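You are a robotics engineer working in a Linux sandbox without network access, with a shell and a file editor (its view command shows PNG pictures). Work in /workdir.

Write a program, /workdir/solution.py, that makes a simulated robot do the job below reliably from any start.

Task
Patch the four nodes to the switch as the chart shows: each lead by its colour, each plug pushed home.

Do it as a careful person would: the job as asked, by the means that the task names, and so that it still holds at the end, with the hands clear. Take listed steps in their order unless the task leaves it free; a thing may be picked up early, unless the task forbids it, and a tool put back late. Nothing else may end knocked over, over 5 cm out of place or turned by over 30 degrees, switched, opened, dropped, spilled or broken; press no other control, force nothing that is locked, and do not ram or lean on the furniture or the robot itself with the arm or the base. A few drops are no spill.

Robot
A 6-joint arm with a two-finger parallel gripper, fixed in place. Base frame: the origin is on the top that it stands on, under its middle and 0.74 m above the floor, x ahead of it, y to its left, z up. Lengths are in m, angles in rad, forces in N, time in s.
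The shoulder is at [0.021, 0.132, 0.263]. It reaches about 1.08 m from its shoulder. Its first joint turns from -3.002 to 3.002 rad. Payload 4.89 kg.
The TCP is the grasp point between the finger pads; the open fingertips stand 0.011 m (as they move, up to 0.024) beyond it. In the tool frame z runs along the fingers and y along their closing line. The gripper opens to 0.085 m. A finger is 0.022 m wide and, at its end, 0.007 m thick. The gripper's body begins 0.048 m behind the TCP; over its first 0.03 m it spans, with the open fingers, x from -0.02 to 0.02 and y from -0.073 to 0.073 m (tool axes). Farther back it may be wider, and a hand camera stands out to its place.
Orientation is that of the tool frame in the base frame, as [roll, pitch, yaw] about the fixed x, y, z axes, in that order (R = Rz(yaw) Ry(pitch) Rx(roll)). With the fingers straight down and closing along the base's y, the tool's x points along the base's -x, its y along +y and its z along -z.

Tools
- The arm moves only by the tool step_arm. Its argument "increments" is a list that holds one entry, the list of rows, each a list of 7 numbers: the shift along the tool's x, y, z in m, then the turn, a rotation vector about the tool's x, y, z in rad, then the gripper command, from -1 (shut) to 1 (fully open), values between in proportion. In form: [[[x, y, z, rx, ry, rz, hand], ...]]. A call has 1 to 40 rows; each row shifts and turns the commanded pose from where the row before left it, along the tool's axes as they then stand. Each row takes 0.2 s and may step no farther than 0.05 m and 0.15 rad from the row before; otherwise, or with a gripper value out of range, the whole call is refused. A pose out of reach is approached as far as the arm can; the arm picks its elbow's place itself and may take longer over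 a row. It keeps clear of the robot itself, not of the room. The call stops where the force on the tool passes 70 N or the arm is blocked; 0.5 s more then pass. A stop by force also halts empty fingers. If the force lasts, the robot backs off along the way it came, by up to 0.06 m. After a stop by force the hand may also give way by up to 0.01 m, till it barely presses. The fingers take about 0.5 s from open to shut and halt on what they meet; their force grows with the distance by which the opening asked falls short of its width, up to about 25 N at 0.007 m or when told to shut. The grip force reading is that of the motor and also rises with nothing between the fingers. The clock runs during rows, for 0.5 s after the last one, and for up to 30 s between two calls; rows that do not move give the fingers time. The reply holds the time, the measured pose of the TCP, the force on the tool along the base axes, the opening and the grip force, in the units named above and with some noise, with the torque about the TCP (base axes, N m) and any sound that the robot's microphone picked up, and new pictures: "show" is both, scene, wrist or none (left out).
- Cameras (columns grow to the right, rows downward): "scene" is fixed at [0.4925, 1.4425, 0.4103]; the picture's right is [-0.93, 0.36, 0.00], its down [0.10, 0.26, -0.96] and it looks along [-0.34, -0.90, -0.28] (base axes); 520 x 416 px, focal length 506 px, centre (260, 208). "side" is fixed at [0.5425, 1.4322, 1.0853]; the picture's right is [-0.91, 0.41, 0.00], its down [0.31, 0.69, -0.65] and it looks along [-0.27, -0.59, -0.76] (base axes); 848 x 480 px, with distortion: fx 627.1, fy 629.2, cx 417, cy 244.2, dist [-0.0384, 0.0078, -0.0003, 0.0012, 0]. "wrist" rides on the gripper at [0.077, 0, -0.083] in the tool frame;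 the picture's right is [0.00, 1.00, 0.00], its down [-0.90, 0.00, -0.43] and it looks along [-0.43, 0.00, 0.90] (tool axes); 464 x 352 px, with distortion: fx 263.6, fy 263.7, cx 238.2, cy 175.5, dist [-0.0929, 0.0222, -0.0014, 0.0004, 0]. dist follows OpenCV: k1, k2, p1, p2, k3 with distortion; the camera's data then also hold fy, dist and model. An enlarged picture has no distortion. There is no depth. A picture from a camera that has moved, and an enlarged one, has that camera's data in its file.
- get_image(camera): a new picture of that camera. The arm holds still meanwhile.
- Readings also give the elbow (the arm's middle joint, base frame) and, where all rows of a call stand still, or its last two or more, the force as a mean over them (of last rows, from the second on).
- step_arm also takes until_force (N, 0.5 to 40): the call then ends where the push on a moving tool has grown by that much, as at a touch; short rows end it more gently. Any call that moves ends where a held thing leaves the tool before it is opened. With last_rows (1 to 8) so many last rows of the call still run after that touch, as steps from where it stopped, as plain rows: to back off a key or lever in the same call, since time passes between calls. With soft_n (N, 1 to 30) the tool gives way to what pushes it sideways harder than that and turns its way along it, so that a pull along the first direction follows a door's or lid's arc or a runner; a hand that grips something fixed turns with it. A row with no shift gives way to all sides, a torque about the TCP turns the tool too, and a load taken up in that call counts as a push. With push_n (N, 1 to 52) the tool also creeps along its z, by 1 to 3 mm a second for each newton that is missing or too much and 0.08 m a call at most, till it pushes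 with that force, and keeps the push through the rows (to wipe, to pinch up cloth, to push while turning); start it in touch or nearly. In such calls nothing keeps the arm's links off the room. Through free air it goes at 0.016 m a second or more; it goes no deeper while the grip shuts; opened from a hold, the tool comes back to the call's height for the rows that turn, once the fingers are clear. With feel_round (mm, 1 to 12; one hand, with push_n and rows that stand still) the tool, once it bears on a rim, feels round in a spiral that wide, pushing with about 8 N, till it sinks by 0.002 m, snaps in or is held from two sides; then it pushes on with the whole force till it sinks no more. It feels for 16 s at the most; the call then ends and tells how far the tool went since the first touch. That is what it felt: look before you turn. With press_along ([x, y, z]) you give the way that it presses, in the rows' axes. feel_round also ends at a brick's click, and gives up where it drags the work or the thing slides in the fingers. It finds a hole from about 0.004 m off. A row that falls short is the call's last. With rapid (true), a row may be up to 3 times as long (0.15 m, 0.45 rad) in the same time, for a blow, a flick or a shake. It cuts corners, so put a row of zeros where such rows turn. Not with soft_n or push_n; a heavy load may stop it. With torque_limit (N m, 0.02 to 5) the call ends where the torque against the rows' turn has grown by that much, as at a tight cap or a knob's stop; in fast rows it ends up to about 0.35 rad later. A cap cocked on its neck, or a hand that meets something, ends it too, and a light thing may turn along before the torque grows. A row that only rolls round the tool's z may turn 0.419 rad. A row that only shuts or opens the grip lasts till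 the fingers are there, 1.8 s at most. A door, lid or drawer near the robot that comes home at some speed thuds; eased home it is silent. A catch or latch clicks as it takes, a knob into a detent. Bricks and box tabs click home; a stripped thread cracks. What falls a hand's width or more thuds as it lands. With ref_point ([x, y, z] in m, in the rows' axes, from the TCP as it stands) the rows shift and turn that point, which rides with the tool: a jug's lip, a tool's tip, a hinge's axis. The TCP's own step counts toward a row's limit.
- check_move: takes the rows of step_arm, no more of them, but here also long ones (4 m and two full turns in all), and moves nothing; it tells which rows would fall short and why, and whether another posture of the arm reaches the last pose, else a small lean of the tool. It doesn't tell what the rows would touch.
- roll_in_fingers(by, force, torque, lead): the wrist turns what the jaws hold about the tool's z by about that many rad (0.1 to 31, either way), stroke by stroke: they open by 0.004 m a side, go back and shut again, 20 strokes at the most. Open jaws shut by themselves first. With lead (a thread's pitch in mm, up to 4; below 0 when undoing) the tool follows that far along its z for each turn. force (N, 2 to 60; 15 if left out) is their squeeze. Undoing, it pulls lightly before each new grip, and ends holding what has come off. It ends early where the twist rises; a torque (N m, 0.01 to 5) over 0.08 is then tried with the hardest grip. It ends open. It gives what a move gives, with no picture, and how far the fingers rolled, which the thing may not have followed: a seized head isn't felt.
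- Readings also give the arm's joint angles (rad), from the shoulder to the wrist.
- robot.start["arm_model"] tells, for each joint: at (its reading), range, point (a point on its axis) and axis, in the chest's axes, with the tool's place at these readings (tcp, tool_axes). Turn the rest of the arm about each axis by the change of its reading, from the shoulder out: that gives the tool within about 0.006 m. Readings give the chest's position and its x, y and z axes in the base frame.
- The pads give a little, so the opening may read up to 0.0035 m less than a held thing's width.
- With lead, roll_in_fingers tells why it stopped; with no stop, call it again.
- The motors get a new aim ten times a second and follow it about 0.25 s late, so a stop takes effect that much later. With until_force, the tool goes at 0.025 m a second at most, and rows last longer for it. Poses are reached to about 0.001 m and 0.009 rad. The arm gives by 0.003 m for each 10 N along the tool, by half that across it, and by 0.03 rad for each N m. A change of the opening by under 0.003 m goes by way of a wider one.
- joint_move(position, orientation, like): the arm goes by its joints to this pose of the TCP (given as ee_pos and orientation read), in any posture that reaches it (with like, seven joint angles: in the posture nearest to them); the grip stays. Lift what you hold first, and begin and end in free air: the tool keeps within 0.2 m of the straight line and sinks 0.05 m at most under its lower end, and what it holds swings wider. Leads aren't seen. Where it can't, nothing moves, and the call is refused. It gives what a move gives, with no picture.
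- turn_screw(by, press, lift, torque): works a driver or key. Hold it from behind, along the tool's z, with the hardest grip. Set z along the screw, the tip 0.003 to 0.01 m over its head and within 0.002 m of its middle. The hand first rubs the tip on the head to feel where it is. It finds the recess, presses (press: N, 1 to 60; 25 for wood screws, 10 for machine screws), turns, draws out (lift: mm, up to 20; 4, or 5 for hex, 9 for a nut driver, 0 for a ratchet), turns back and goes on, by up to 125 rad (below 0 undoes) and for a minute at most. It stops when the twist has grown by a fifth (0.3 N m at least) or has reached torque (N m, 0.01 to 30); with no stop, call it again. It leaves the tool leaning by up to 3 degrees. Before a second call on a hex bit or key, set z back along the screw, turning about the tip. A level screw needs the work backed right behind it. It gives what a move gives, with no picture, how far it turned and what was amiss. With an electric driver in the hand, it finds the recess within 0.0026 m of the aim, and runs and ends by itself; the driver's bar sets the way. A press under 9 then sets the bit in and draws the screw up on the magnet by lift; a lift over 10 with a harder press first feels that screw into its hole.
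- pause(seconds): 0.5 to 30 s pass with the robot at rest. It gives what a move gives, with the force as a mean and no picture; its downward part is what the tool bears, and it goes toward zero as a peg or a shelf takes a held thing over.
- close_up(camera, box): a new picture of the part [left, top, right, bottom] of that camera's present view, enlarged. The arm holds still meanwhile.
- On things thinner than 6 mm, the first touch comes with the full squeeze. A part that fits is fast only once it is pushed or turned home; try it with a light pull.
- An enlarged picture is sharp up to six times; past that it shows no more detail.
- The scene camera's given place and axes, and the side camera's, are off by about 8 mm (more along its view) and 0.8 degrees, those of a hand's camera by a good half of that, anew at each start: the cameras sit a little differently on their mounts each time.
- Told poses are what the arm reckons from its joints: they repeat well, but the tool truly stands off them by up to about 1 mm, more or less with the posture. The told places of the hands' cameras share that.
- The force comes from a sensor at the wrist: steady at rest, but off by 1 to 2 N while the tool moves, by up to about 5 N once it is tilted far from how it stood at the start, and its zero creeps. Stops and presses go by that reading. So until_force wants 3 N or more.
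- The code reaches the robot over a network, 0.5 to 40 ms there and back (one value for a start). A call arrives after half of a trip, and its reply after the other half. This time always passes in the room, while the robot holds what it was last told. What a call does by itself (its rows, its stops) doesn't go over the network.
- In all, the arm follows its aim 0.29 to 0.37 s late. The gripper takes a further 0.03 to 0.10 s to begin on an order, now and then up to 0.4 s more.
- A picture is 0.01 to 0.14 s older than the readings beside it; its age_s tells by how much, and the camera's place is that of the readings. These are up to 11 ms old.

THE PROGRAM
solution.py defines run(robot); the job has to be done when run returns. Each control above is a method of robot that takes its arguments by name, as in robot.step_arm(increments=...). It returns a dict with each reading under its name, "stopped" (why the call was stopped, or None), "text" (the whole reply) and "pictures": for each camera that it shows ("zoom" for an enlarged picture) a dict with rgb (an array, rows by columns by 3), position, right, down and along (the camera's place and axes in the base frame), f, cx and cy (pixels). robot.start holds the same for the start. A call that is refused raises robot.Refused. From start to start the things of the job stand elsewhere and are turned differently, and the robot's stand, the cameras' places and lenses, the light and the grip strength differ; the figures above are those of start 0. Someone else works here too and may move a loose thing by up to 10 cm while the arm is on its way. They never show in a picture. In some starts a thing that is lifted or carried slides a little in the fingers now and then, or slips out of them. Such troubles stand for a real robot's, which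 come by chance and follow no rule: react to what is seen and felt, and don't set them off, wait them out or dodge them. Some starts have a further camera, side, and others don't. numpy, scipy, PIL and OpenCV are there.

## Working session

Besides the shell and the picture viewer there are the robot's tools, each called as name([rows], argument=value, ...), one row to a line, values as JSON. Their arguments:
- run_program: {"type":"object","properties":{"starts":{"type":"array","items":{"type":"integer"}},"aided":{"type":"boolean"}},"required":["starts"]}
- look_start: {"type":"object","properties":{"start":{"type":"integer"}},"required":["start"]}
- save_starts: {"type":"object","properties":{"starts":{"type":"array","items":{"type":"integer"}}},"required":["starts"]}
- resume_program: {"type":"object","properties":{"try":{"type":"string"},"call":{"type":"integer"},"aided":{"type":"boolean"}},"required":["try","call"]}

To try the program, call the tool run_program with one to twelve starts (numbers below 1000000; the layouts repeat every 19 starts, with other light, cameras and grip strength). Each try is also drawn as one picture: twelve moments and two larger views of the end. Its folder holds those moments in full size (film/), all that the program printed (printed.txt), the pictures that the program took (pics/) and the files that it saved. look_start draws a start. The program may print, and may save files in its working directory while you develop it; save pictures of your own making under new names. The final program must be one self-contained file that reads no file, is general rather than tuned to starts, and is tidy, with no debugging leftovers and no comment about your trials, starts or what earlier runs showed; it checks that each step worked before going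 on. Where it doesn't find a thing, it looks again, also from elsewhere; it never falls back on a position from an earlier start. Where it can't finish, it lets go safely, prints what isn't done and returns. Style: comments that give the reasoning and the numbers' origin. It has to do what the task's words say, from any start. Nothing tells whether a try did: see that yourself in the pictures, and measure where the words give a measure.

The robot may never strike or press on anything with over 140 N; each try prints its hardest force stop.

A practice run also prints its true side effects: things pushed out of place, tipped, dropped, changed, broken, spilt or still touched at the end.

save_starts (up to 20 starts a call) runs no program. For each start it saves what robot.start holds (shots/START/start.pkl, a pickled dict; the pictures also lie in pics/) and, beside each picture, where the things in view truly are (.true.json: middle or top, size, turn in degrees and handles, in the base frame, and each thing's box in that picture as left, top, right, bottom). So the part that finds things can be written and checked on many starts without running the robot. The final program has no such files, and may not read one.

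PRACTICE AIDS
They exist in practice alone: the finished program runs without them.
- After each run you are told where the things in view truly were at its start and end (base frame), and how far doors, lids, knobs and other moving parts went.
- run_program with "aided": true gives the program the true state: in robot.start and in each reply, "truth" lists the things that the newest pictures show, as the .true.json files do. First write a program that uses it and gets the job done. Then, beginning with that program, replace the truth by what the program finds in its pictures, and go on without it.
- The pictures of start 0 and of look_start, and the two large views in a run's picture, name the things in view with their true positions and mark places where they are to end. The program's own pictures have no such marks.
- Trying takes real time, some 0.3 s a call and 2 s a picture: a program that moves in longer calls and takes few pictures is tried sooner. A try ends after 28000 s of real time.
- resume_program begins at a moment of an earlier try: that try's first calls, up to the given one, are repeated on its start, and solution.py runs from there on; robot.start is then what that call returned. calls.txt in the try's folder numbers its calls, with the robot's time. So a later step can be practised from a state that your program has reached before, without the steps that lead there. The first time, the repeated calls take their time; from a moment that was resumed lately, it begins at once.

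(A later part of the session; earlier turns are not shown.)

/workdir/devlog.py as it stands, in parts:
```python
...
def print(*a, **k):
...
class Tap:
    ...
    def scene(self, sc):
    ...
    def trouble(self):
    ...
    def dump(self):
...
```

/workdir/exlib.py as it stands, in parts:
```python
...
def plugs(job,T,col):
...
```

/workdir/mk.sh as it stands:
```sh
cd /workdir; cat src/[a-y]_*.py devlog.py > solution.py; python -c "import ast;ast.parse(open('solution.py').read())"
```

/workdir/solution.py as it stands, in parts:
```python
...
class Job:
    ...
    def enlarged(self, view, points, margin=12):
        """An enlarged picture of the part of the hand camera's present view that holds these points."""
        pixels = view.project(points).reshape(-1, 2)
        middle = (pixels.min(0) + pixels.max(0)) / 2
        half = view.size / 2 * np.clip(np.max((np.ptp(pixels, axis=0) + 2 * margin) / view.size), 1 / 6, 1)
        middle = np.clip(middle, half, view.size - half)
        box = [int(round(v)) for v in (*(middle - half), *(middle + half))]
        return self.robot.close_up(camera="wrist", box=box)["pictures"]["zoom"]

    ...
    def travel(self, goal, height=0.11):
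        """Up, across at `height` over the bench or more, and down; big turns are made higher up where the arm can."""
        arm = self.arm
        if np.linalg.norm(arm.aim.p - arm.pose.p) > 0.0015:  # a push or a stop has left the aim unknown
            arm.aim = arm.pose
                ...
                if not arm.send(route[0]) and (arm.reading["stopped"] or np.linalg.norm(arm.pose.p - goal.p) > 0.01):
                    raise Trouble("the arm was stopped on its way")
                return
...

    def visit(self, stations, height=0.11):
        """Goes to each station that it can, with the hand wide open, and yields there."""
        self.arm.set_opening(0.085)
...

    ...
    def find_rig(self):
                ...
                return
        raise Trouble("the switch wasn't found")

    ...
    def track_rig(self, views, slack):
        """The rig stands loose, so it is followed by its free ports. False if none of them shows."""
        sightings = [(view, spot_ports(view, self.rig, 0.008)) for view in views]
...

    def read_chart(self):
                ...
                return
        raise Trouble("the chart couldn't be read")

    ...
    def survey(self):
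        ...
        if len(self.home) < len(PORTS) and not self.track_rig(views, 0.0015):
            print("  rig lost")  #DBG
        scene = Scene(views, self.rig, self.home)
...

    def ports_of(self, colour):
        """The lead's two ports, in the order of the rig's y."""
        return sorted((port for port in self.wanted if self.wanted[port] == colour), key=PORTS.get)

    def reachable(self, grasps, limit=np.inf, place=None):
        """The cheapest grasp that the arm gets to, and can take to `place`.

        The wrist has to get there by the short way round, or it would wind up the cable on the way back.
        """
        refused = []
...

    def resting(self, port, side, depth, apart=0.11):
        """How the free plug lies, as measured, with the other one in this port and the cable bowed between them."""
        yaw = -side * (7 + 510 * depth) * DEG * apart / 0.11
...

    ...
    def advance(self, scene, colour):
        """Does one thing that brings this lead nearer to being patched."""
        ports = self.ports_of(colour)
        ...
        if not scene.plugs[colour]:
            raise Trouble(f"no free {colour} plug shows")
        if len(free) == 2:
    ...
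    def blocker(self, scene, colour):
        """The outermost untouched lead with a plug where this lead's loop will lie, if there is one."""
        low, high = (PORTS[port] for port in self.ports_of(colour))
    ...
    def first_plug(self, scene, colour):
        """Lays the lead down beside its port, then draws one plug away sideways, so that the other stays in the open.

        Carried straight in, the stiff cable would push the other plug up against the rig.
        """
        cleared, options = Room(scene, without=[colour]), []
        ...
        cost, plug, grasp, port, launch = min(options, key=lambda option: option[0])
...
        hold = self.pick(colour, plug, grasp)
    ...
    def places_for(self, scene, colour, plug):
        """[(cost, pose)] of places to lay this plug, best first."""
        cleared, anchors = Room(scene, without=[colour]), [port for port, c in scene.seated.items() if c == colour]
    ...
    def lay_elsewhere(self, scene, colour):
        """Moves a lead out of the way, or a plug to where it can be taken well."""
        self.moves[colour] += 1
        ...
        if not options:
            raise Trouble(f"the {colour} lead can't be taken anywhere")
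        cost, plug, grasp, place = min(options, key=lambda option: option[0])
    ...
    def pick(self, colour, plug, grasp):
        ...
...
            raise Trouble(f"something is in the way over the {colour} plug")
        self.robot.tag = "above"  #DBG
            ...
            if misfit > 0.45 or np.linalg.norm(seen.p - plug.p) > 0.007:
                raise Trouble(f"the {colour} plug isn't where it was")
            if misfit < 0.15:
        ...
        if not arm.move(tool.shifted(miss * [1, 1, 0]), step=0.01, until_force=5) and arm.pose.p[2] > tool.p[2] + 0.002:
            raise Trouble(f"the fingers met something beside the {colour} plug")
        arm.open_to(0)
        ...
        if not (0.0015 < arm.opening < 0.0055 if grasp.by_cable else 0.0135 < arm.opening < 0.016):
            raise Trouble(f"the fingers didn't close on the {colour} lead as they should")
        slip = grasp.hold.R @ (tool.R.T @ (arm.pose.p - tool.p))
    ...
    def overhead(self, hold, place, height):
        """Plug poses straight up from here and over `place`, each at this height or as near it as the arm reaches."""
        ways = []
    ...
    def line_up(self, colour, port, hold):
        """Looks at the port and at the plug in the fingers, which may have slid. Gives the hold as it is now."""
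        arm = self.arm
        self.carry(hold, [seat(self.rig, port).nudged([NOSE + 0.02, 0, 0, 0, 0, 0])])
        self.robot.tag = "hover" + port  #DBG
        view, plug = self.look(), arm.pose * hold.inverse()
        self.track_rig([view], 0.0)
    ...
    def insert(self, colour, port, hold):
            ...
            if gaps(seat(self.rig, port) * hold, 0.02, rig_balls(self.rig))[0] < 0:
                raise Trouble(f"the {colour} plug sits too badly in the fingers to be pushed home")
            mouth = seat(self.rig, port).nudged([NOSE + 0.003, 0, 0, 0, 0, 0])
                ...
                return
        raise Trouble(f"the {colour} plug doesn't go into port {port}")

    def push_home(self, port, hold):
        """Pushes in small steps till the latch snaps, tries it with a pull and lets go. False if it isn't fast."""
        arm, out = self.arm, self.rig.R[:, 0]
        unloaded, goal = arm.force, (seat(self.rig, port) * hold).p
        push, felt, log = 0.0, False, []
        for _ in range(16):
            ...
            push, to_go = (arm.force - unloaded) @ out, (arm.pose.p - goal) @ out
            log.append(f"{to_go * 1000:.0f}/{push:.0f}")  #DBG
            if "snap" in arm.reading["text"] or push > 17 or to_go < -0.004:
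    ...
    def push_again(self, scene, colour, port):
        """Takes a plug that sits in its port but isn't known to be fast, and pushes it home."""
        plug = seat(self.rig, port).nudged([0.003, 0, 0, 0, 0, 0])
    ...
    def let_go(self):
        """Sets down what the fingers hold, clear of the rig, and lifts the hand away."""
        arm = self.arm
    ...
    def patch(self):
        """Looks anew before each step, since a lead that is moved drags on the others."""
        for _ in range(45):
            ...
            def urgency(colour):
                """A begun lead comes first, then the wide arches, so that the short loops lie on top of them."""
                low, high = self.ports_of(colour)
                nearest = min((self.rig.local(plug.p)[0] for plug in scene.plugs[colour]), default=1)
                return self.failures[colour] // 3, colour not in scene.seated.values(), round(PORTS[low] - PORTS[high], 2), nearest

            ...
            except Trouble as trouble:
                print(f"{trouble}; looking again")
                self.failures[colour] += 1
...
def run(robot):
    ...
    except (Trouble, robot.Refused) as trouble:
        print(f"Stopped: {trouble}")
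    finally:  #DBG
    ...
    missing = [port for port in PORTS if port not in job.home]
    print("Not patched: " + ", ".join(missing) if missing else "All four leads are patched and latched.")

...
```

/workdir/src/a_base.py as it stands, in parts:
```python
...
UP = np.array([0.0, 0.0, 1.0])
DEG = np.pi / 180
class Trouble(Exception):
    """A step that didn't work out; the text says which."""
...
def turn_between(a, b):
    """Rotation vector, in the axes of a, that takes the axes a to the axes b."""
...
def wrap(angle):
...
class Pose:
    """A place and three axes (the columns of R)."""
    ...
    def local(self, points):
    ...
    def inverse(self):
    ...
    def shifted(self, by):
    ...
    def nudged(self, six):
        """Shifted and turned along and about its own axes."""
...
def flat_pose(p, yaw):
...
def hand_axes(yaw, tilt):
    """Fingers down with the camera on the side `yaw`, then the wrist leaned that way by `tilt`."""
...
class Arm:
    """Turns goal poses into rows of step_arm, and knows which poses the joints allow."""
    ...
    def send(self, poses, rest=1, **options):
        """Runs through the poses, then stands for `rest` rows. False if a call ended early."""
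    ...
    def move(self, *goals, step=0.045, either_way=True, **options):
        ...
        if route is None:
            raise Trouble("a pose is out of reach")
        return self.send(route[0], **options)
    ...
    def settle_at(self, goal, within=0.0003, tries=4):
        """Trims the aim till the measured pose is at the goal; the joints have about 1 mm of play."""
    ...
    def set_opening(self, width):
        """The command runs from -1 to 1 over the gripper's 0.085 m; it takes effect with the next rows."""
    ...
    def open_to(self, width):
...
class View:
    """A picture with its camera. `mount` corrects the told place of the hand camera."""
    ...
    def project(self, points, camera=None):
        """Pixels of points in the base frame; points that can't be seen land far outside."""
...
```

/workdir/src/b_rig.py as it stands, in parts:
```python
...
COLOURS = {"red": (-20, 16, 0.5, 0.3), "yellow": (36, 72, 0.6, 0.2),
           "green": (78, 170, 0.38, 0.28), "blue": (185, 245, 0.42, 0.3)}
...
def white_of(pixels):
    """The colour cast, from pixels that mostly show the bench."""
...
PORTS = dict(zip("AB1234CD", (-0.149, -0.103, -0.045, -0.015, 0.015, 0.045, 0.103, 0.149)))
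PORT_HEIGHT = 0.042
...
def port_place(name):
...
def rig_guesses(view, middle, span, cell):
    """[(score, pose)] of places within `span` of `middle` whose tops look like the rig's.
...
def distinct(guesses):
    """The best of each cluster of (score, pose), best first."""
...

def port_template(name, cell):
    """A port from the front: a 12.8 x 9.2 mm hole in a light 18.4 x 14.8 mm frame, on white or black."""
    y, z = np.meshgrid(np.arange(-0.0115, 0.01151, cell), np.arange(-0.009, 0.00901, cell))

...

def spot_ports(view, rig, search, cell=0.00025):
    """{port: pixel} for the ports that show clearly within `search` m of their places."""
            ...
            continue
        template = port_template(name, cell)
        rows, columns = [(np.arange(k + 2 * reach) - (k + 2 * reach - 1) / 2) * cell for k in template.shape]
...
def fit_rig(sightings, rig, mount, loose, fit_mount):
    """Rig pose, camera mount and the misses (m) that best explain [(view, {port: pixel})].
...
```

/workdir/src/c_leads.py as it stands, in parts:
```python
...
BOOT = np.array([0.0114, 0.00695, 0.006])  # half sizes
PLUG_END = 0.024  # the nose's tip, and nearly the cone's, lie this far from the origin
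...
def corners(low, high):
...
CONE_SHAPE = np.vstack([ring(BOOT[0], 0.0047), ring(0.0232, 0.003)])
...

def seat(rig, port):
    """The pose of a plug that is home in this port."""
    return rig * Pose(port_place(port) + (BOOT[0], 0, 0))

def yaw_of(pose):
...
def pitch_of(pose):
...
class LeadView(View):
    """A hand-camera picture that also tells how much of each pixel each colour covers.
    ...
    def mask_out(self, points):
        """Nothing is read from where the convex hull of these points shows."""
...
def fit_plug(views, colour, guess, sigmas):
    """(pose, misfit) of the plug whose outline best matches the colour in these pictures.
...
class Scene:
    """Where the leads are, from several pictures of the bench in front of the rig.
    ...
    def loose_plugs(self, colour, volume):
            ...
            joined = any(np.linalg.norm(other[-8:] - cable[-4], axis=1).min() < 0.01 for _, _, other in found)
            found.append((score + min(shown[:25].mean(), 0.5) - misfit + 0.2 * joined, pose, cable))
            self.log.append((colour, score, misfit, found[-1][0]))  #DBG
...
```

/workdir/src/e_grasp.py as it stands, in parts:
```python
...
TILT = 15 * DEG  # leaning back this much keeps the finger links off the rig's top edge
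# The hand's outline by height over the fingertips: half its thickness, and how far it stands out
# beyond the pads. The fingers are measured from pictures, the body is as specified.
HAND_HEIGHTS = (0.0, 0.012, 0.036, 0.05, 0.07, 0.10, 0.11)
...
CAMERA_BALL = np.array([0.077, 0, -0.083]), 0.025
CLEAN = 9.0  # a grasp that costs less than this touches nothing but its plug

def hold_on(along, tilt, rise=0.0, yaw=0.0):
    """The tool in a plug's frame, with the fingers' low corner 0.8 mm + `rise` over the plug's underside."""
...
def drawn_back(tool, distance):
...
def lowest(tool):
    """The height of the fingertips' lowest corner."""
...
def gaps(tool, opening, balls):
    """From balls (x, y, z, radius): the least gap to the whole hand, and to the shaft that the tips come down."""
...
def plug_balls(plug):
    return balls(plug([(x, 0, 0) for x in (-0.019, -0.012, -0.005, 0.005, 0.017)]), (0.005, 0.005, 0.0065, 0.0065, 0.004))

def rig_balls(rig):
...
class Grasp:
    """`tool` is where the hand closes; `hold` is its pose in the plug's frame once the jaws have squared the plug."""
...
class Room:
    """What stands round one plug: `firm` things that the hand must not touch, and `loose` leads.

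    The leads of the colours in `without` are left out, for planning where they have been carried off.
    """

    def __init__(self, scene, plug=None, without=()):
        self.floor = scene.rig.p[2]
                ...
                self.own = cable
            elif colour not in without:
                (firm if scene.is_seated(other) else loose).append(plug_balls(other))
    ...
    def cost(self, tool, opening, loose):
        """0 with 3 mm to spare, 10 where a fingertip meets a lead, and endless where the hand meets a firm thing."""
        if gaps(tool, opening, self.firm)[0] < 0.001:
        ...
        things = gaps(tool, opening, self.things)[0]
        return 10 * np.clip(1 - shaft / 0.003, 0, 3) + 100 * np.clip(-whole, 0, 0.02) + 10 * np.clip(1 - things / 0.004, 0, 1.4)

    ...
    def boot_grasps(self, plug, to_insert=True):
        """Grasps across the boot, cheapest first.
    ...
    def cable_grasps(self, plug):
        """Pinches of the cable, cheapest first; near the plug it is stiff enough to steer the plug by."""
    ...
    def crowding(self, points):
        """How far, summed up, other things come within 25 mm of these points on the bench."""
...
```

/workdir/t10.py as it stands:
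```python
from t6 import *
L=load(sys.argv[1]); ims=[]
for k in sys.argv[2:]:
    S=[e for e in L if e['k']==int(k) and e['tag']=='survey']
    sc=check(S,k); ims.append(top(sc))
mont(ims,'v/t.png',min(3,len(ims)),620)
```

View /workdir/v/m.png

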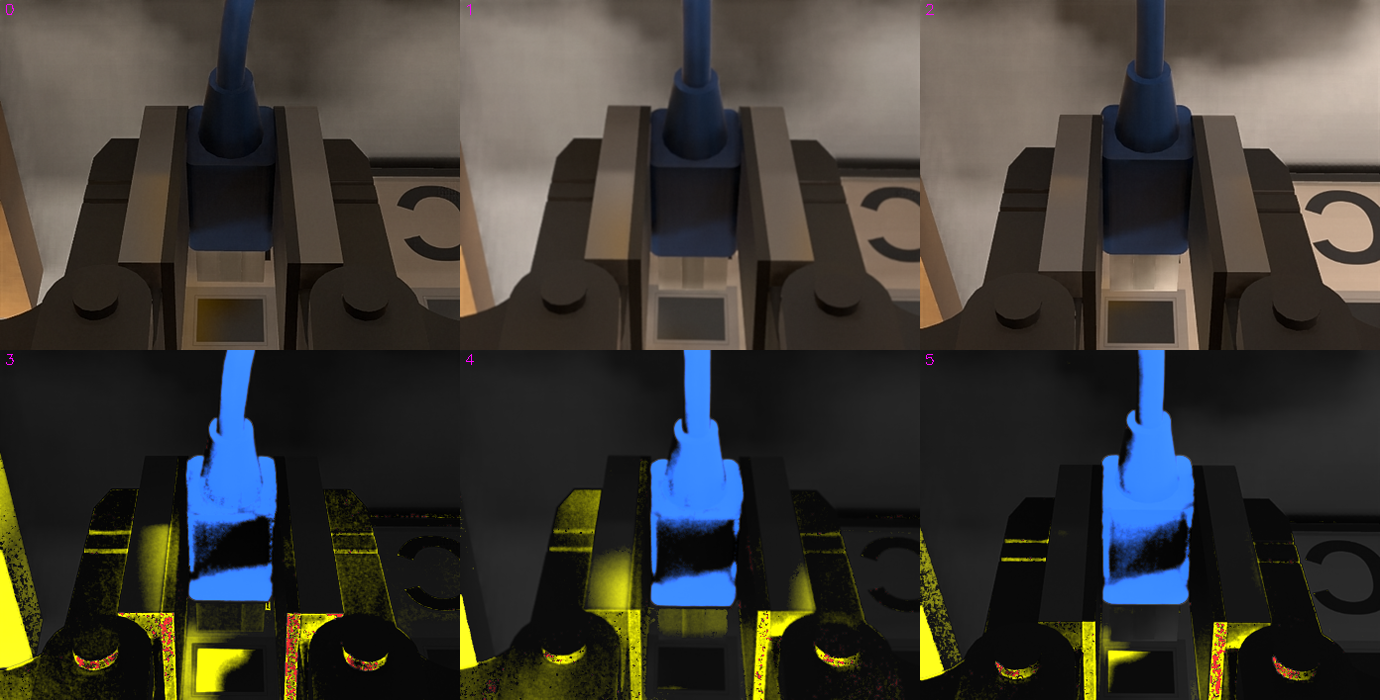

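```bash
cd /workdir && cp -r src old/src2 && cat > src/f_job.py <<'E'


# ---------------------------------------------------------------- the job

NOSE = PLUG_END - BOOT[0]  # how deep a plug goes in
U_WIDTH = 0.045  # a free lead springs into a U with its plugs this far apart
HIGH, LOW = 0.29, 0.07  # carrying heights: with the whole lead off the bench, and just over the plugged cables
CLEAR = 0.085  # drawn back this far from a plug, the fingertips are over every cable
SNAG = 8  # N; a lead weighs next to nothing, and the rig begins to slide at about 18 N
ROLL = 1  #DBG
# Hand stations (x, y, z, yaw, tilt in the rig's frame). No two share a y, or the parallel cables
# would seem to meet in the air.
SURVEY = [(0.06, -0.09, 0.19, 0, -0.35), (0.18, -0.03, 0.19, 0, -0.05), (0.18, 0.09, 0.19, 0, -0.05), (0.06, 0.04, 0.19, 0, -0.35)]
WIDE_SURVEY = [(0.10, 0.17, 0.19, 0, -0.35), (0.26, 0.05, 0.21, 0, -0.3), (0.26, -0.12, 0.21, 0, -0.3), (0.10, -0.20, 0.19, 0, -0.35)]


class Job:
    def __init__(self, robot):
        self.robot, self.arm = robot, Arm(robot)
        self.mount, self.white = np.zeros(6), np.ones(3)  # the hand camera's misplacement and colour cast
        self.rig = self.scene = None
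        self.hold = None  # the tool's pose in the frame of the plug that it carries
        self.wanted = {}  # port: colour
        self.home = set()  # ports whose plug has latched and stood a pull
        self.failures = dict.fromkeys(COLOURS, 0)
        self.moves = dict.fromkeys(COLOURS, 0)  # how often each lead was laid elsewhere

    # ------------------------------------------------------------ looking and getting about

    def picture(self, camera="wrist"):
        return self.robot.get_image(camera=camera)["pictures"][camera]

    def look(self):
        return View(self.picture(), self.mount)

    def enlarged(self, view, points, margin=12):
        """An enlarged picture of the part of the hand camera's present view that holds these points."""
        pixels = view.project(points).reshape(-1, 2)
        middle = (pixels.min(0) + pixels.max(0)) / 2
        half = view.size / 2 * np.clip(np.max((np.ptp(pixels, axis=0) + 2 * margin) / view.size), 1 / 6, 1)
        middle = np.clip(middle, half, view.size - half)
        box = [int(round(v)) for v in (*(middle - half), *(middle + half))]
        return self.robot.close_up(camera="wrist", box=box)["pictures"]["zoom"]

    def at_height(self, pose, height):
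        return pose.shifted(UP * (self.rig.p[2] + height - pose.p[2]))

    def travel(self, goal, height=0.11):
        """Up, across at `height` over the bench or more, and down; big turns are made higher up where the arm can."""
        arm = self.arm
        if np.linalg.norm(arm.aim.p - arm.pose.p) > 0.0015:  # a push or a stop has left the aim unknown
            arm.aim = arm.pose
        turning = np.linalg.norm(turn_between(arm.aim.R, goal.R)) > 1.3
        for level in (max(height, 0.15 * turning), height, 0.8 * height):
            ways = [self.at_height(pose, level) for pose in (arm.aim, goal) if pose.p[2] < self.rig.p[2] + level - 0.005]
            route = arm.route(ways + [goal])
            if route:
                if not arm.send(route[0]) and (arm.reading["stopped"] or np.linalg.norm(arm.pose.p - goal.p) > 0.02):
                    raise Trouble("the arm was stopped on its way")
                return
        raise Trouble("a pose is out of reach")

    def visit(self, stations, height=0.11):
        """Goes to each station that it can, with the hand wide open, and yields there."""
        self.arm.set_opening(0.085)
        for x, y, z, yaw, tilt in stations:
            try:
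                self.travel(self.rig * Pose((x, y, z), hand_axes(yaw, tilt)), height)
            except Trouble as t:
                print("  skip", x, y, z, t)  #DBG
                continue
            yield

    # ------------------------------------------------------------ the rig and the chart

    def find_rig(self):
        views = [View(self.picture(name)) for name in self.robot.start["pictures"] if name != "wrist"]
        guesses = [g for view in views for g in rig_guesses(view, (0, 0, 0), 1.15, 0.005)[:4]]
        agreed = [(sum(s for s, other in guesses if np.linalg.norm(other.p - pose.p) < 0.08
                       and other.R[:, 0] @ pose.R[:, 0] > 0.9) + 0.01 * score, pose) for score, pose in guesses]
        for _, guess in distinct(agreed)[:3]:
            self.rig = guess
            self.rig = self.rig_from_above()
            if self.rig and self.calibrate():
                return
        raise Trouble("the switch wasn't found")

    def rig_from_above(self):
        """The rig's pose to a few mm, if it stands near where it is thought to be."""
        for _ in self.visit([(0.06, 0, 0.33, 0, 0), (0.06, -0.12, 0.30, 0, 0)], height=0.33):
            guesses = rig_guesses(self.look(), self.rig.p, 0.35, 0.0025)
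            if guesses and guesses[0][0] > 0.25:
                return guesses[0][1]
        return None

    def calibrate(self):
        """The free ports, seen from several sides, tell where the rig is, and at first also how the hand camera sits."""
        stations = [(0.12, 0, 0.19, 0, 0.8), (0.09, -0.05, 0.11, -0.6, 0.6), (0.09, 0.02, 0.11, 0.5, 0.6),
                    (0.09, 0, 0.09, 0, 0.9), (0.06, -0.06, 0.1, 0, TILT), (0.06, 0.06, 0.1, 0, TILT)]
        pictures, rough, misses, first = [], self.rig, [np.inf], self.scene is None
        for _ in self.visit(stations, height=0):
            pictures.append(self.picture())
            views = [View(picture, self.mount) for picture in pictures]
            sightings = [(view, spot_ports(view, self.rig, 0.005 if np.isfinite(misses[0]) else 0.012)) for view in views]
            if first and len(sightings[0][1]) < 4:
                return False
            if any(spots for _, spots in sightings):
                loose = (0.02, 0.02, 0.003, 0.1) if first else (0.005, 0.005, 0.0001, 0.03)
                self.rig, self.mount, misses = fit_rig(sightings, rough, self.mount, loose, first)
        return np.median(misses) < 0.0006

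    def track_rig(self, sightings, slack):
        """The rig stands loose, so it is followed by its free ports. False if none of them shows."""
        if not any(spots for _, spots in sightings):
            return False
        rig = fit_rig(sightings, self.rig, self.mount, (0.002, 0.002, 0.0001, 0.012), False)[0]
        ends = [port_place("A"), port_place("D")]
        moved = np.linalg.norm(rig(ends) - self.rig(ends), axis=1).max()
        (moved > 0.0015 or not slack) and print("  rig", '/'.join(''.join(s) for _, s in sightings), (self.rig.local(rig(ends)) - ends)[:, :2].ravel() * 1000, end="")  #DBG
        if moved > slack:
            self.rig = rig
        return True

    def read_chart(self):
        sheet = self.rig(corners((-0.19, -0.15, 0.02), (-0.19, 0.15, 0.26)))
        for _ in self.visit([(0.08, 0, 0.2, 0, 1.15), (0.12, -0.05, 0.22, 0, 1.3), (0.15, 0.05, 0.16, 0, 1.3), (0.2, 0, 0.25, 0, 1.2)]):
            view = self.look()
            chart = read_chart(View(self.enlarged(view, sheet), self.mount)) or read_chart(view)
            if chart:
                self.wanted = {port: colour for colour, ports in chart.items() for port in ports}
                return
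        raise Trouble("the chart couldn't be read")

    # ------------------------------------------------------------ seeing the leads

    def bench_views(self, stations):
        shots = [(self.picture(), self.arm.pose) for _ in self.visit(stations)]
        if stations is SURVEY:
            if len(shots) < 2:
                raise Trouble("the bench can't be looked over")
            self.white = white_of(np.vstack([picture["rgb"][:200, 100:360] for picture, _ in shots]))  # mostly bench
        return [LeadView(picture, self.mount, self.white, hand) for picture, hand in shots]

    def survey(self):
        self.robot.tag = "survey"  #DBG
        views = self.bench_views(SURVEY)
        # From this far off the ports are found to about 1 mm, so smaller changes are left to the close look.
        if self.undone() and not self.track_rig([(view, spot_ports(view, self.rig, 0.008)) for view in views], 0.002):
            self.robot.tag = "lost"  #DBG
            rig = self.rig_from_above()
            print("  rig lost", rig and self.rig.local(rig.p) * 1000)  #DBG
            if rig and (np.linalg.norm(rig.p - self.rig.p) > 0.007 or abs(wrap(yaw_of(rig) - yaw_of(self.rig))) > 0.05):
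                self.rig = rig
                self.calibrate()
                self.robot.tag = "survey"  #DBG
                views = self.bench_views(SURVEY)
        self.scene = Scene(views, self.rig, self.home)
        if len(self.scene.ends) < len(PORTS):
            self.robot.tag = "wide"  #DBG
            self.scene = Scene(views + self.bench_views(WIDE_SURVEY), self.rig, self.home, 0.42, 0.32)
        self.robot.scene(self.scene)  #DBG
        self.home &= set(self.scene.seated)

    # ------------------------------------------------------------ choosing what to do

    def ports_of(self, colour):
        """The lead's two ports, in the order of the rig's y."""
        return sorted((port for port in self.wanted if self.wanted[port] == colour), key=PORTS.get)

    def undone(self):
        return [colour for colour in COLOURS if not self.home.issuperset(self.ports_of(colour))]

    def urgency(self, colour):
        """A begun lead comes first, then the wide arches, so that the short loops lie on top of them.

        A lead that keeps failing waits, since moving the others may free it.
        """
        low, high = self.ports_of(colour)
        nearest = min((self.rig.local(plug.p)[0] for plug in self.scene.plugs[colour]), default=1)
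        return self.failures[colour] // 3, colour not in self.scene.seated.values(), round(PORTS[low] - PORTS[high], 2), nearest

    def reachable(self, grasps, limit=np.inf, place=None):
        """The cheapest grasp that the arm gets to, and can take to `place`.

        The wrist has to get there by the short way round, or it would wind up the cable on the way back.
        """
        refused = []
        for grasp in grasps:
            if grasp.cost > limit:
                break
            if any(np.linalg.norm(grasp.tool.R - other.R) < 0.05 and np.linalg.norm(grasp.tool.p - other.p) < 0.01 for other in refused):
                continue
            ends = [grasp.tool] + ([place * grasp.hold] if place else [])
            if self.arm.route([pose for end in ends for pose in (drawn_back(end, CLEAR), end)], either_way=False):
                return grasp
            refused.append(grasp.tool)
        return None

    def grasp_to_insert(self, colour, plug):
        """A clean grasp; the more often the lead was moved for one in vain, the less is asked."""
        return self.reachable(Room(self.scene, plug).boot_grasps(plug), CLEAN + 3 * self.moves[colour])

    def resting(self, port, side, depth, apart):
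        """How the free plug lies, as measured, with the other one in this port and the cable bowed between them."""
        yaw = -side * min((7 + 510 * depth) * apart / 0.11, 75) * DEG
        return self.rig * flat_pose((depth, PORTS[port] + side * apart, BOOT[2]), yaw)

    def advance(self, colour):
        """Does one thing that brings this lead nearer to being patched."""
        free = [port for port in self.ports_of(colour) if port not in self.home]
        for port in free:
            if self.scene.seated.get(port) == colour:
                return self.push_again(colour, port)
        if not self.scene.plugs[colour]:
            raise Trouble(f"no free {colour} plug shows")
        if len(free) == 1:
            return self.second_plug(colour, free[0])
        blocker = self.blocker(colour)
        return self.lay_elsewhere(blocker) if blocker else self.first_plug(colour)

    def blocker(self, colour):
        """The outermost untouched lead with a plug where this lead's loop will lie, if there is one."""
        low, high = (PORTS[port] for port in self.ports_of(colour))
        depth = 0.185 - 0.27 * (high - low)  # loops reach 0.16 m out over a span of 0.06, and 0.13 over 0.16
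        places = [(self.rig.local(plug.p), other) for other, plugs in self.scene.plugs.items() for plug in plugs
                  if other != colour and other not in self.scene.seated.values() and self.moves[other] < 3]
        inside = [(x, other) for (x, y, _), other in places if x < depth and low - 0.035 < y < high + 0.035]
        return max(inside)[1] if inside else None

    def first_plug(self, colour):
        """Lays the lead down beside its port, then draws one plug away sideways, so that the other stays in the open.

        Carried straight in, the stiff cable would push the other plug up against the rig.
        """
        cleared, options = Room(self.scene, without=colour), []
        for plug in self.scene.plugs[colour]:
            grasp, side = self.grasp_to_insert(colour, plug), self.scene.side(colour, plug)
            port = self.ports_of(colour)[side < 0]
            for depth, aside in itertools.product((0.07, 0.10, 0.13), (0.035, 0.06)) if grasp else ():
                launch = self.rig * Pose((depth, PORTS[port] + aside * side, LOW))
                # Let down from on high, the other plug lands 0 to 0.05 m farther out and 0.06 to 0.09 m to its side.
                landings = [self.resting(port, side, depth + out, aside + beside) for out in (0, 0.025, 0.05) for beside in (0.06, 0.09)]
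                cost = grasp.cost + 100 * np.mean([cleared.crowding(plug_balls(landing)[:, :3]) for landing in landings])
                # Where the arm can't lift it clear, it trails behind, so the way had better lead away from its side.
                cost += 20 * max(0, -side * launch.local(plug.p)[1]) + 20 * abs(depth - 0.09) - 20 * aside
                options.append((cost, plug, grasp, port, launch))
        if not options:
            return self.lay_elsewhere(colour)
        _, plug, grasp, port, launch = min(options, key=lambda option: option[0])
        print("  first", colour, port, self.rig.local(launch.p) * 1000, ' '.join(f'{o[3]}:{o[0]:.0f}' for o in options))  #DBG
        self.pick(colour, plug, grasp)
        self.carry(*self.overhead(launch, HIGH), launch)
        self.insert(colour, port)

    def second_plug(self, colour, port):
        plug = self.scene.plugs[colour][0]
        grasp = self.grasp_to_insert(colour, plug)
        if grasp is None:
            return self.lay_elsewhere(colour)
        self.pick(colour, plug, grasp)
        self.carry(self.at_height(self.held(), LOW))
        self.insert(colour, port)

    def places_for(self, colour, plug):
        """[(cost, pose)] of places to lay this plug, best first."""
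        cleared, anchors = Room(self.scene, without=colour), [port for port, c in self.scene.seated.items() if c == colour]
        if anchors:  # within the cable's reach, where it can be taken well; it may spring back by a cm or two
            side = 1 if anchors[0] == self.ports_of(colour)[0] else -1
            places = [self.resting(anchors[0], side, depth, apart) for depth in (0.06, 0.09, 0.12, 0.15) for apart in (0.05, 0.08, 0.11)]
            costs = [100 * cleared.crowding(plug_balls(place)[:, :3]) + 5 * (np.linalg.norm(place.p - plug.p) < 0.025)
                     + (0 if self.reachable(cleared.boot_grasps(place), CLEAN) else 15) for place in places]
        else:  # beyond the loops of the plugged leads, with room for its U
            side = self.scene.side(colour, plug)
            outline = np.array([(x, y * side, 0) for x in (-0.02, -0.01, 0, 0.01, 0.02, 0.06, 0.1, 0.14) for y in (0, U_WIDTH)])
            places = [self.rig * Pose((x, y - side * U_WIDTH / 2, BOOT[2])) for x in (0.19, 0.215, 0.24) for y in np.linspace(-0.13, 0.13, 27)]
            costs = [100 * cleared.crowding(place(outline)) + 10 * np.linalg.norm(place.p - plug.p) for place in places]
        return sorted(zip(costs, places), key=lambda option: option[0])

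    def lay_elsewhere(self, colour):
        """Moves a lead out of the way, or a plug to where it can be taken well."""
        self.moves[colour] += 1
        options = []
        for plug in self.scene.plugs[colour]:
            room, places = Room(self.scene, plug), self.places_for(colour, plug)
            for grasps, extra in ((room.boot_grasps(plug, to_insert=False), 0), (room.cable_grasps(plug), 4)):
                for cost, place in places[:8]:
                    grasp = self.reachable(grasps, place=place)
                    if grasp:
                        options.append((grasp.cost + extra + cost, plug, grasp, place))
                        break
        if not options:
            raise Trouble(f"the {colour} lead can't be taken anywhere")
        cost, plug, grasp, place = min(options, key=lambda option: option[0])
        print("  lay", colour, self.rig.local(place.p) * 1000, round(cost, 1), grasp.by_cable)  #DBG
        self.pick(colour, plug, grasp)
        if grasp.by_cable:  # the plug may lie under something, so it is drawn out before it is lifted
            self.carry(self.held().nudged([0.025, 0, 0.004, 0, 0, 0]))
        self.carry(*self.overhead(place, self.carrying_height(colour)), self.at_height(place, 0.04))
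        self.let_go()

    def roll_over(self, colour, plug):
        """Lets a plug that lay on its side down at 55 degrees; from 41 on it tips onto its flat.

        The hand's knuckles then need 25 mm under the fingertips.
        """
        for _, place in self.places_for(colour, plug):
            rolled = self.at_height(place, 0.028).nudged([0, 0, 0, ROLL * 55 * DEG, 0, 0])
            ways = [self.at_height(self.held(), 0.1), self.at_height(rolled, 0.12), rolled]
            clear = gaps(rolled * self.hold, 0.02, Room(self.scene).things)[0] > 0.005
            if clear and self.arm.route([way * self.hold for way in ways], either_way=False):
                print("  roll", self.rig.local(place.p) * 1000)  #DBG
                self.carry(*self.overhead(rolled, self.carrying_height(colour)), rolled)
                self.arm.open_to(0.03)
                self.arm.shift(0.08 * UP, step=0.02)
                return

    # ------------------------------------------------------------ handling a plug

    def held(self):
        return self.arm.aim * self.hold.inverse()

    def carrying_height(self, colour):
        return LOW if colour in self.scene.seated.values() else HIGH

    def pick(self, colour, plug, grasp):
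        """Checks from close by that the plug is still there, takes it, and checks the grip by its width."""
        arm, tool = self.arm, grasp.tool
        arm.set_opening(grasp.opening)
        self.travel(drawn_back(tool, CLEAR))
        if not arm.move(drawn_back(tool, 0.05), step=0.015, until_force=SNAG):
            raise Trouble(f"something is in the way over the {colour} plug")
        self.robot.tag = "above"  #DBG
        if not grasp.by_cable:
            view = LeadView(self.enlarged(self.look(), plug(corners((-0.03, -0.02, 0), (0.035, 0.02, 0)))), self.mount, self.white)
            lying = plug.p[2] < self.rig.p[2] + BOOT[2] + 0.001  # one picture gives no height, but the bench does
            seen, misfit = fit_plug([view], colour, plug, (0.003, 0.003, 0 if lying else 0.001, 0, 0.08, 0.1))
            print("  above", plug.local(seen.p) * 1000, round(wrap(yaw_of(seen) - yaw_of(plug)) / DEG), round(pitch_of(seen) / DEG), round(misfit, 3), lying, end="")  #DBG
            if misfit > 0.45 or np.linalg.norm(seen.p - plug.p) > 0.007:
                raise Trouble(f"the {colour} plug isn't where it was")
            if misfit < 0.15:
                tool = seen * plug.inverse() * tool
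                tool = tool.shifted(UP * max(0, self.rig.p[2] + 0.0008 - lowest(tool)))
        arm.move(drawn_back(tool, 0.04), step=0.01)
        play = (arm.aim.p - arm.pose.p) * [1, 1, 0]
        if not arm.move(tool.shifted(play), step=0.01, until_force=5) and arm.pose.p[2] > tool.p[2] + 0.002:
            raise Trouble(f"the fingers met something beside the {colour} plug")
        arm.open_to(0)
        print("  cost", round(grasp.cost, 1), "grip", arm.opening, arm.force)  #DBG
        self.hold = grasp.hold.shifted(grasp.hold.R @ tool.local(arm.pose.p) * [1, 0, 1])
        # The hand reads about 0.0146 across a boot's width, 0.0125 across its height and 0.003 on a cable.
        if not grasp.by_cable and 0.0115 < arm.opening < 0.0135:
            self.roll_over(colour, plug)
            raise Trouble(f"the {colour} plug lay on its side")
        if not (0.0015 < arm.opening < 0.0055 if grasp.by_cable else 0.0135 <= arm.opening < 0.016):
            raise Trouble(f"the fingers didn't close on the {colour} lead as they should")

    def overhead(self, place, height):
        """Plug poses straight up from here and over `place`, each at this height or as near it as the arm reaches."""
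        ways = []
        for pose in (self.held(), place):
            lifts = (self.at_height(pose, level) for level in np.arange(height, 0.04, -0.025))
            ways.append(next((lift for lift in lifts if self.arm.route([way * self.hold for way in ways + [lift]], either_way=False)), pose))
        print("  heights", [int(way.p[2] * 1000) for way in ways], end="")  #DBG
        return ways

    def carry(self, *ways):
        """Takes the held plug through these poses."""
        arrived = self.arm.move(*[pose * self.hold for pose in ways], step=0.02, either_way=False, until_force=SNAG)
        if self.arm.opening < 0.0015:
            raise Trouble("the lead slipped out of the fingers")
        if not arrived:
            raise Trouble("the lead was stopped on its way")

    def line_up(self, colour, port, touched):
        """Looks at the port and at the plug in the fingers, which may have slid.

        The picture is ten times less sure along its line of sight than across it, unless the nose
        has `touched` the rig and so told how far it stands out.
        """
        self.carry(seat(self.rig, port, NOSE + 0.02))
        self.robot.tag = "hover" + port  #DBG
        view, plug = self.look(), self.arm.pose * self.hold.inverse()
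        close = LeadView(self.enlarged(view, np.vstack([plug(CONE_SHAPE), self.rig(port_place(port) - 0.009 * UP)]), 20),
                         self.mount, self.white, slack=8)
        self.track_rig([(view, spot_ports(view, self.rig, 0.008)), (close, spot_ports(close, self.rig, 0.004, 0.0095))], 0)
        # The pads mirror the plug's colour, and the boot's top mirrors the hand.
        for low, high in (((-0.016, 0.0052, -0.006), (0.013, 0.012, 0.006)), ((-0.016, -0.012, -0.006), (0.013, -0.0052, 0.006)),
                          ((-0.0075, -0.012, 0.006), (0.009, 0.012, 0.006))):
            close.mask_out(plug(corners(low, high)))
        seen, misfit = fit_plug([close], colour, plug, (0.0003 if touched else 0.005, 0.001, 0.005, 0, 0.2, 0))
        shift, pitch = plug.local(seen.p), pitch_of(plug) - pitch_of(seen)
        sight = plug.local(close.camera.p) / np.linalg.norm(plug.local(close.camera.p))
        along = (shift @ sight) * sight * (not touched)
        print("  hover", port, shift * 1000, round(-pitch / DEG, 1), round(misfit, 3), "across %.1f" % (1000 * np.linalg.norm((shift - along)[::2])))  #DBG
        if misfit > 0.08:
            return
        if np.linalg.norm((shift - along)[::2]) < 0.001 and abs(pitch) < 6 * DEG:
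            self.hold = self.hold.shifted(-shift * [0, 1, 0])  # only the jaws' own lopsidedness
        else:
            self.hold = plug.nudged([*(shift - along / 2), 0, pitch, 0]).inverse() * self.arm.pose

    def insert(self, colour, port):
        self.carry(seat(self.rig, port, 0.055).shifted((LOW - PORT_HEIGHT) * UP))
        for attempt in range(3):
            self.line_up(colour, port, touched=attempt > 0)
            if gaps(seat(self.rig, port) * self.hold, 0.02, rig_balls(self.rig))[0] < 0:
                raise Trouble(f"the {colour} plug sits too badly in the fingers to be pushed home")
            mouth = seat(self.rig, port, NOSE + 0.004)
            self.carry(mouth)
            self.arm.settle_at(mouth * self.hold)
            if self.push_home(port):
                return
        raise Trouble(f"the {colour} plug doesn't go into port {port}")

    def push_home(self, port):
        """Pushes in small steps till the latch snaps, tries it with a pull and lets go. False if it isn't fast.

        As measured: the nose slides in under 5 N, the latch begins to bear 6 mm from home and snaps at 10 to 13 N.
        """
        arm, out = self.arm, self.rig.R[:, 0]
        unloaded = arm.force

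        def state():
            return (arm.force - unloaded) @ out, (arm.pose.p - (seat(self.rig, port) * self.hold).p) @ out

        push, felt, snapped = 0.0, False, False
        log = []  #DBG
        for _ in range(18):
            # The arm gives 0.4 mm per N, so a step of 1.5 mm adds under 4 N.
            arm.shift(-out * (0.003 if push < 3.5 else 0.0015), step=0.003, rest=2)
            (push, to_go), snapped = state(), "snap" in arm.reading["text"]
            log.append(f"{to_go * 1000:.0f}/{push:.0f}")  #DBG
            on_rim = push > 6.5 and to_go > NOSE - 0.003
            if snapped or push > 17 or to_go < -0.005 or (on_rim and felt):
                break
            if on_rim:
                self.hold, felt = self.hold.shifted([to_go - NOSE, 0, 0]), True
                arm.send([], rest=2, push_n=7, feel_round=4, press_along=(-out @ arm.aim.R).tolist())
                log.append("feel")  #DBG
        print("  push", *log, snapped, self.rig.R.T @ (arm.pose.p - (seat(self.rig, port) * self.hold).p) * 1000, end="")  #DBG
        deepest = to_go
        for _ in range(10):  # a loose plug slides out under 4 N
            arm.shift(out * (0.001 + 0.0004 * max(push - 1, 0)), rest=2)
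            push, to_go = state()
            if push < -4.5 or to_go > deepest + 0.004:
                break
        print(" pull", round(push, 1), round((to_go - deepest) * 1000, 1))  #DBG
        if push > -4.5 or to_go > deepest + (0.003 if snapped else 0.0012):
            return False
        arm.shift(-out * 0.0015)
        self.home.add(port)
        self.release(0.020)
        return True

    def push_again(self, colour, port):
        """Takes a plug that sits in its port but isn't known to be fast, and pushes it home."""
        plug, hold = seat(self.rig, port, 0.003), hold_on(0.003, TILT)
        self.pick(colour, plug, Grasp(0, plug * hold, 0.021, hold))
        if not self.push_home(port):
            self.insert(colour, port)

    def release(self, opening):
        self.arm.open_to(opening)
        self.arm.shift(-0.07 * self.arm.aim.R[:, 2], step=0.02)

    def let_go(self):
        """Sets down what the fingers hold, clear of the rig, and lifts the hand away."""
        arm = self.arm
        if arm.grip == -1 and arm.opening > 0.0015 and lowest(arm.pose) > self.rig.p[2] + 0.006:
            arm.shift(self.rig.R[:, 0] * max(0, 0.07 - self.rig.local(arm.pose.p)[0]), until_force=SNAG)
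            arm.shift(UP * (self.rig.p[2] + 0.002 - lowest(arm.pose)), until_force=4)
        if lowest(arm.pose) < self.rig.p[2] + LOW:
            self.release(arm.opening + 0.007 if arm.grip == -1 else arm.opening)

    def patch(self):
        """Looks anew before each step, since a lead that is moved drags on the others."""
        for _ in range(45):
            self.survey()
            if not self.undone():
                return
            colour = min(self.undone(), key=self.urgency)
            try:
                self.advance(colour)
            except Trouble as trouble:
                print(f"{trouble}; looking again")
                self.failures[colour] += 1
                self.let_go()
                self.robot.trouble()  #DBG


def run(robot):
    robot = Tap(robot)  #DBG
    job = Job(robot)
    robot.job = job  #DBG
    try:
        job.find_rig()
        job.read_chart()
        job.patch()
    except (Trouble, robot.Refused) as trouble:
        print(f"Stopped: {trouble}")
    finally:  #DBG
        robot.dump()  #DBG
    missing = [port for port in PORTS if port not in job.home]
    print("Not patched: " + ", ".join(missing) if missing else "All four leads are patched and latched.")
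E
python - <<'E'
s=open('/workdir/src/e_grasp.py').read()
s=s.replace("for x in (-0.019, -0.012, -0.005, 0.005, 0.017)]), (0.005, 0.005, 0.0065, 0.0065, 0.004))","for x in (-0.019, -0.012, -0.005, 0.005, 0.017)]), (0.006, 0.006, 0.0065, 0.0065, 0.004))")
s=s.replace("    The leads of the colours in `without` are left out, for planning where they have been carried off.","    The lead of the colour `without` is left out, for planning where to put it.")
s=s.replace("def __init__(self, scene, plug=None, without=()):","def __init__(self, scene, plug=None, without=None):").replace("elif colour not in without:","elif colour != without:")
s=s.replace("0 with 3 mm to spare","0 with 4 mm to spare").replace("np.clip(1 - shaft / 0.003, 0, 3)","np.clip(1 - shaft / 0.004, 0, 3)")
s=s.replace("CLEAN = 9.0","CLEAN = 8.0")
open('/workdir/src/e_grasp.py','w').write(s)
s=open('/workdir/src/c_leads.py').read()
s=s.replace('''def seat(rig, port):
    """The pose of a plug that is home in this port."""
    return rig * Pose(port_place(port) + (BOOT[0], 0, 0))''','''def seat(rig, port, short=0.0):
    """The pose of a plug that is home in this port, or `short` of it."""
    return rig * Pose(port_place(port) + (BOOT[0] + short, 0, 0))''')
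s=s.replace('''            found.append((score + min(shown[:25].mean(), 0.5) - misfit + 0.2 * joined, pose, cable))''','''            on_cable = any(np.linalg.norm((other - pose.p)[:, :2], axis=1).min() < 0.006 for merit, _, other in found if merit > 0.8)
            found.append((score + min(shown[:25].mean(), 0.5) - misfit + 0.2 * joined - 0.3 * on_cable, pose, cable))''')
open('/workdir/src/c_leads.py','w').write(s)
s=open('/workdir/src/b_rig.py').read()
s=s.replace("def port_template(name, cell):","def port_template(name, half_width, cell):").replace("np.arange(-0.0115, 0.01151, cell)","np.arange(-half_width, half_width + cell / 2, cell)")
s=s.replace("def spot_ports(view, rig, search, cell=0.00025):","def spot_ports(view, rig, search, half_width=0.0115, cell=0.00025):").replace("template = port_template(name, cell)","template = port_template(name, half_width, cell)")
open('/workdir/src/b_rig.py','w').write(s)
E
sh mk.sh; python t10.py 015_start21 7 8
```

```text
7 3.1s {'A': 'r', '3': 'r', '2': 'b', 'D': 'b'} 8 y[1.7 0.3 -0.4] y-1 p0 y[2.0 0.3 -0.4] y-2 p0 g[2.4 -2.0 -1.4] y-1 p0 g[2.2 -2.3 -0.4] y2 p0
     y0.81/0.17/1.13 y0.76/0.16/1.30
8 4.3s {'A': 'r', '3': 'r', '2': 'b', 'D': 'b'} 8 y[1.9 -0.0 -0.4] y-1 p0 y[1.8 0.1 -0.4] y-1 p0 g[2.1 -2.4 -0.4] y2 p0
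     y0.72/0.17/1.04 y0.62/0.18/0.94 y0.55/0.20/0.55 y0.51/0.26/0.45 y0.50/0.22/0.68 y0.50/0.22/0.39 y0.49/0.24/0.37
```

run_program(starts=[30], aided=true)

```text
start 30: the program ran to its end; ended at 697 s after 392 calls; force stops 0; side effects: none; picture: runs/016_start30/film.png
truly, at the start (base frame, m): red patch lead middle [0.284, 0.778, 0.003]; red patch plug middle [0.193, 0.758, 0.006], turned 90.0 degrees; red patch plug middle [0.193, 0.801, 0.006], turned 87.0 degrees; green patch lead middle [0.323, 0.622, 0.003]; green patch plug middle [0.231, 0.602, 0.006], turned 90.0 degrees; green patch plug middle [0.232, 0.645, 0.006], turned 90.0 degrees; yellow patch lead middle [0.312, 0.845, 0.019]; yellow patch plug middle [0.224, 0.858, 0.009], turned -7.0 degrees; yellow patch plug middle [0.235, 0.892, 0.007], turned 151.0 degrees; blue patch lead middle [0.25, 0.676, 0.003]; blue patch plug middle [0.157, 0.661, 0.006], turned 84.0 degrees; blue patch plug middle [0.161, 0.704, 0.006], turned 84.0 degrees
truly, at the end (base frame, m): red patch lead middle [0.179, 0.673, 0.025]; red patch plug middle [0.1, 0.59, 0.042], turned 94.0 degrees; red patch plug middle [0.097, 0.753, 0.042], turned 89.0 degrees; green patch lead middle [0.187, 0.665, 0.025]; green patch plug middle [0.098, 0.636, 0.042], turned 91.0 degrees; green patch plug middle [0.098, 0.694, 0.042], turned 91.0 degrees; yellow patch lead middle [0.182, 0.805, 0.022]; yellow patch plug middle [0.096, 0.784, 0.042], turned 91.0 degrees; yellow patch plug middle [0.096, 0.841, 0.042], turned 91.0 degrees; blue patch lead middle [0.175, 0.809, 0.021]; blue patch plug middle [0.097, 0.724, 0.042], turned 94.0 degrees; blue patch plug middle [0.094, 0.887, 0.042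], turned 90.0 degrees; patch rig middle [0.035, 0.737, 0.04], turned 91.0 degrees; yellow node module middle [0.176, 0.955, 0.031], turned 90.0 degrees; green node module middle [0.081, 0.955, 0.031], turned 90.0 degrees; patch chart middle [-0.108, 0.742, 0.13], turned 88.0 degrees
the yellow plug lay on its side; looking again
All four leads are patched and latched.
```

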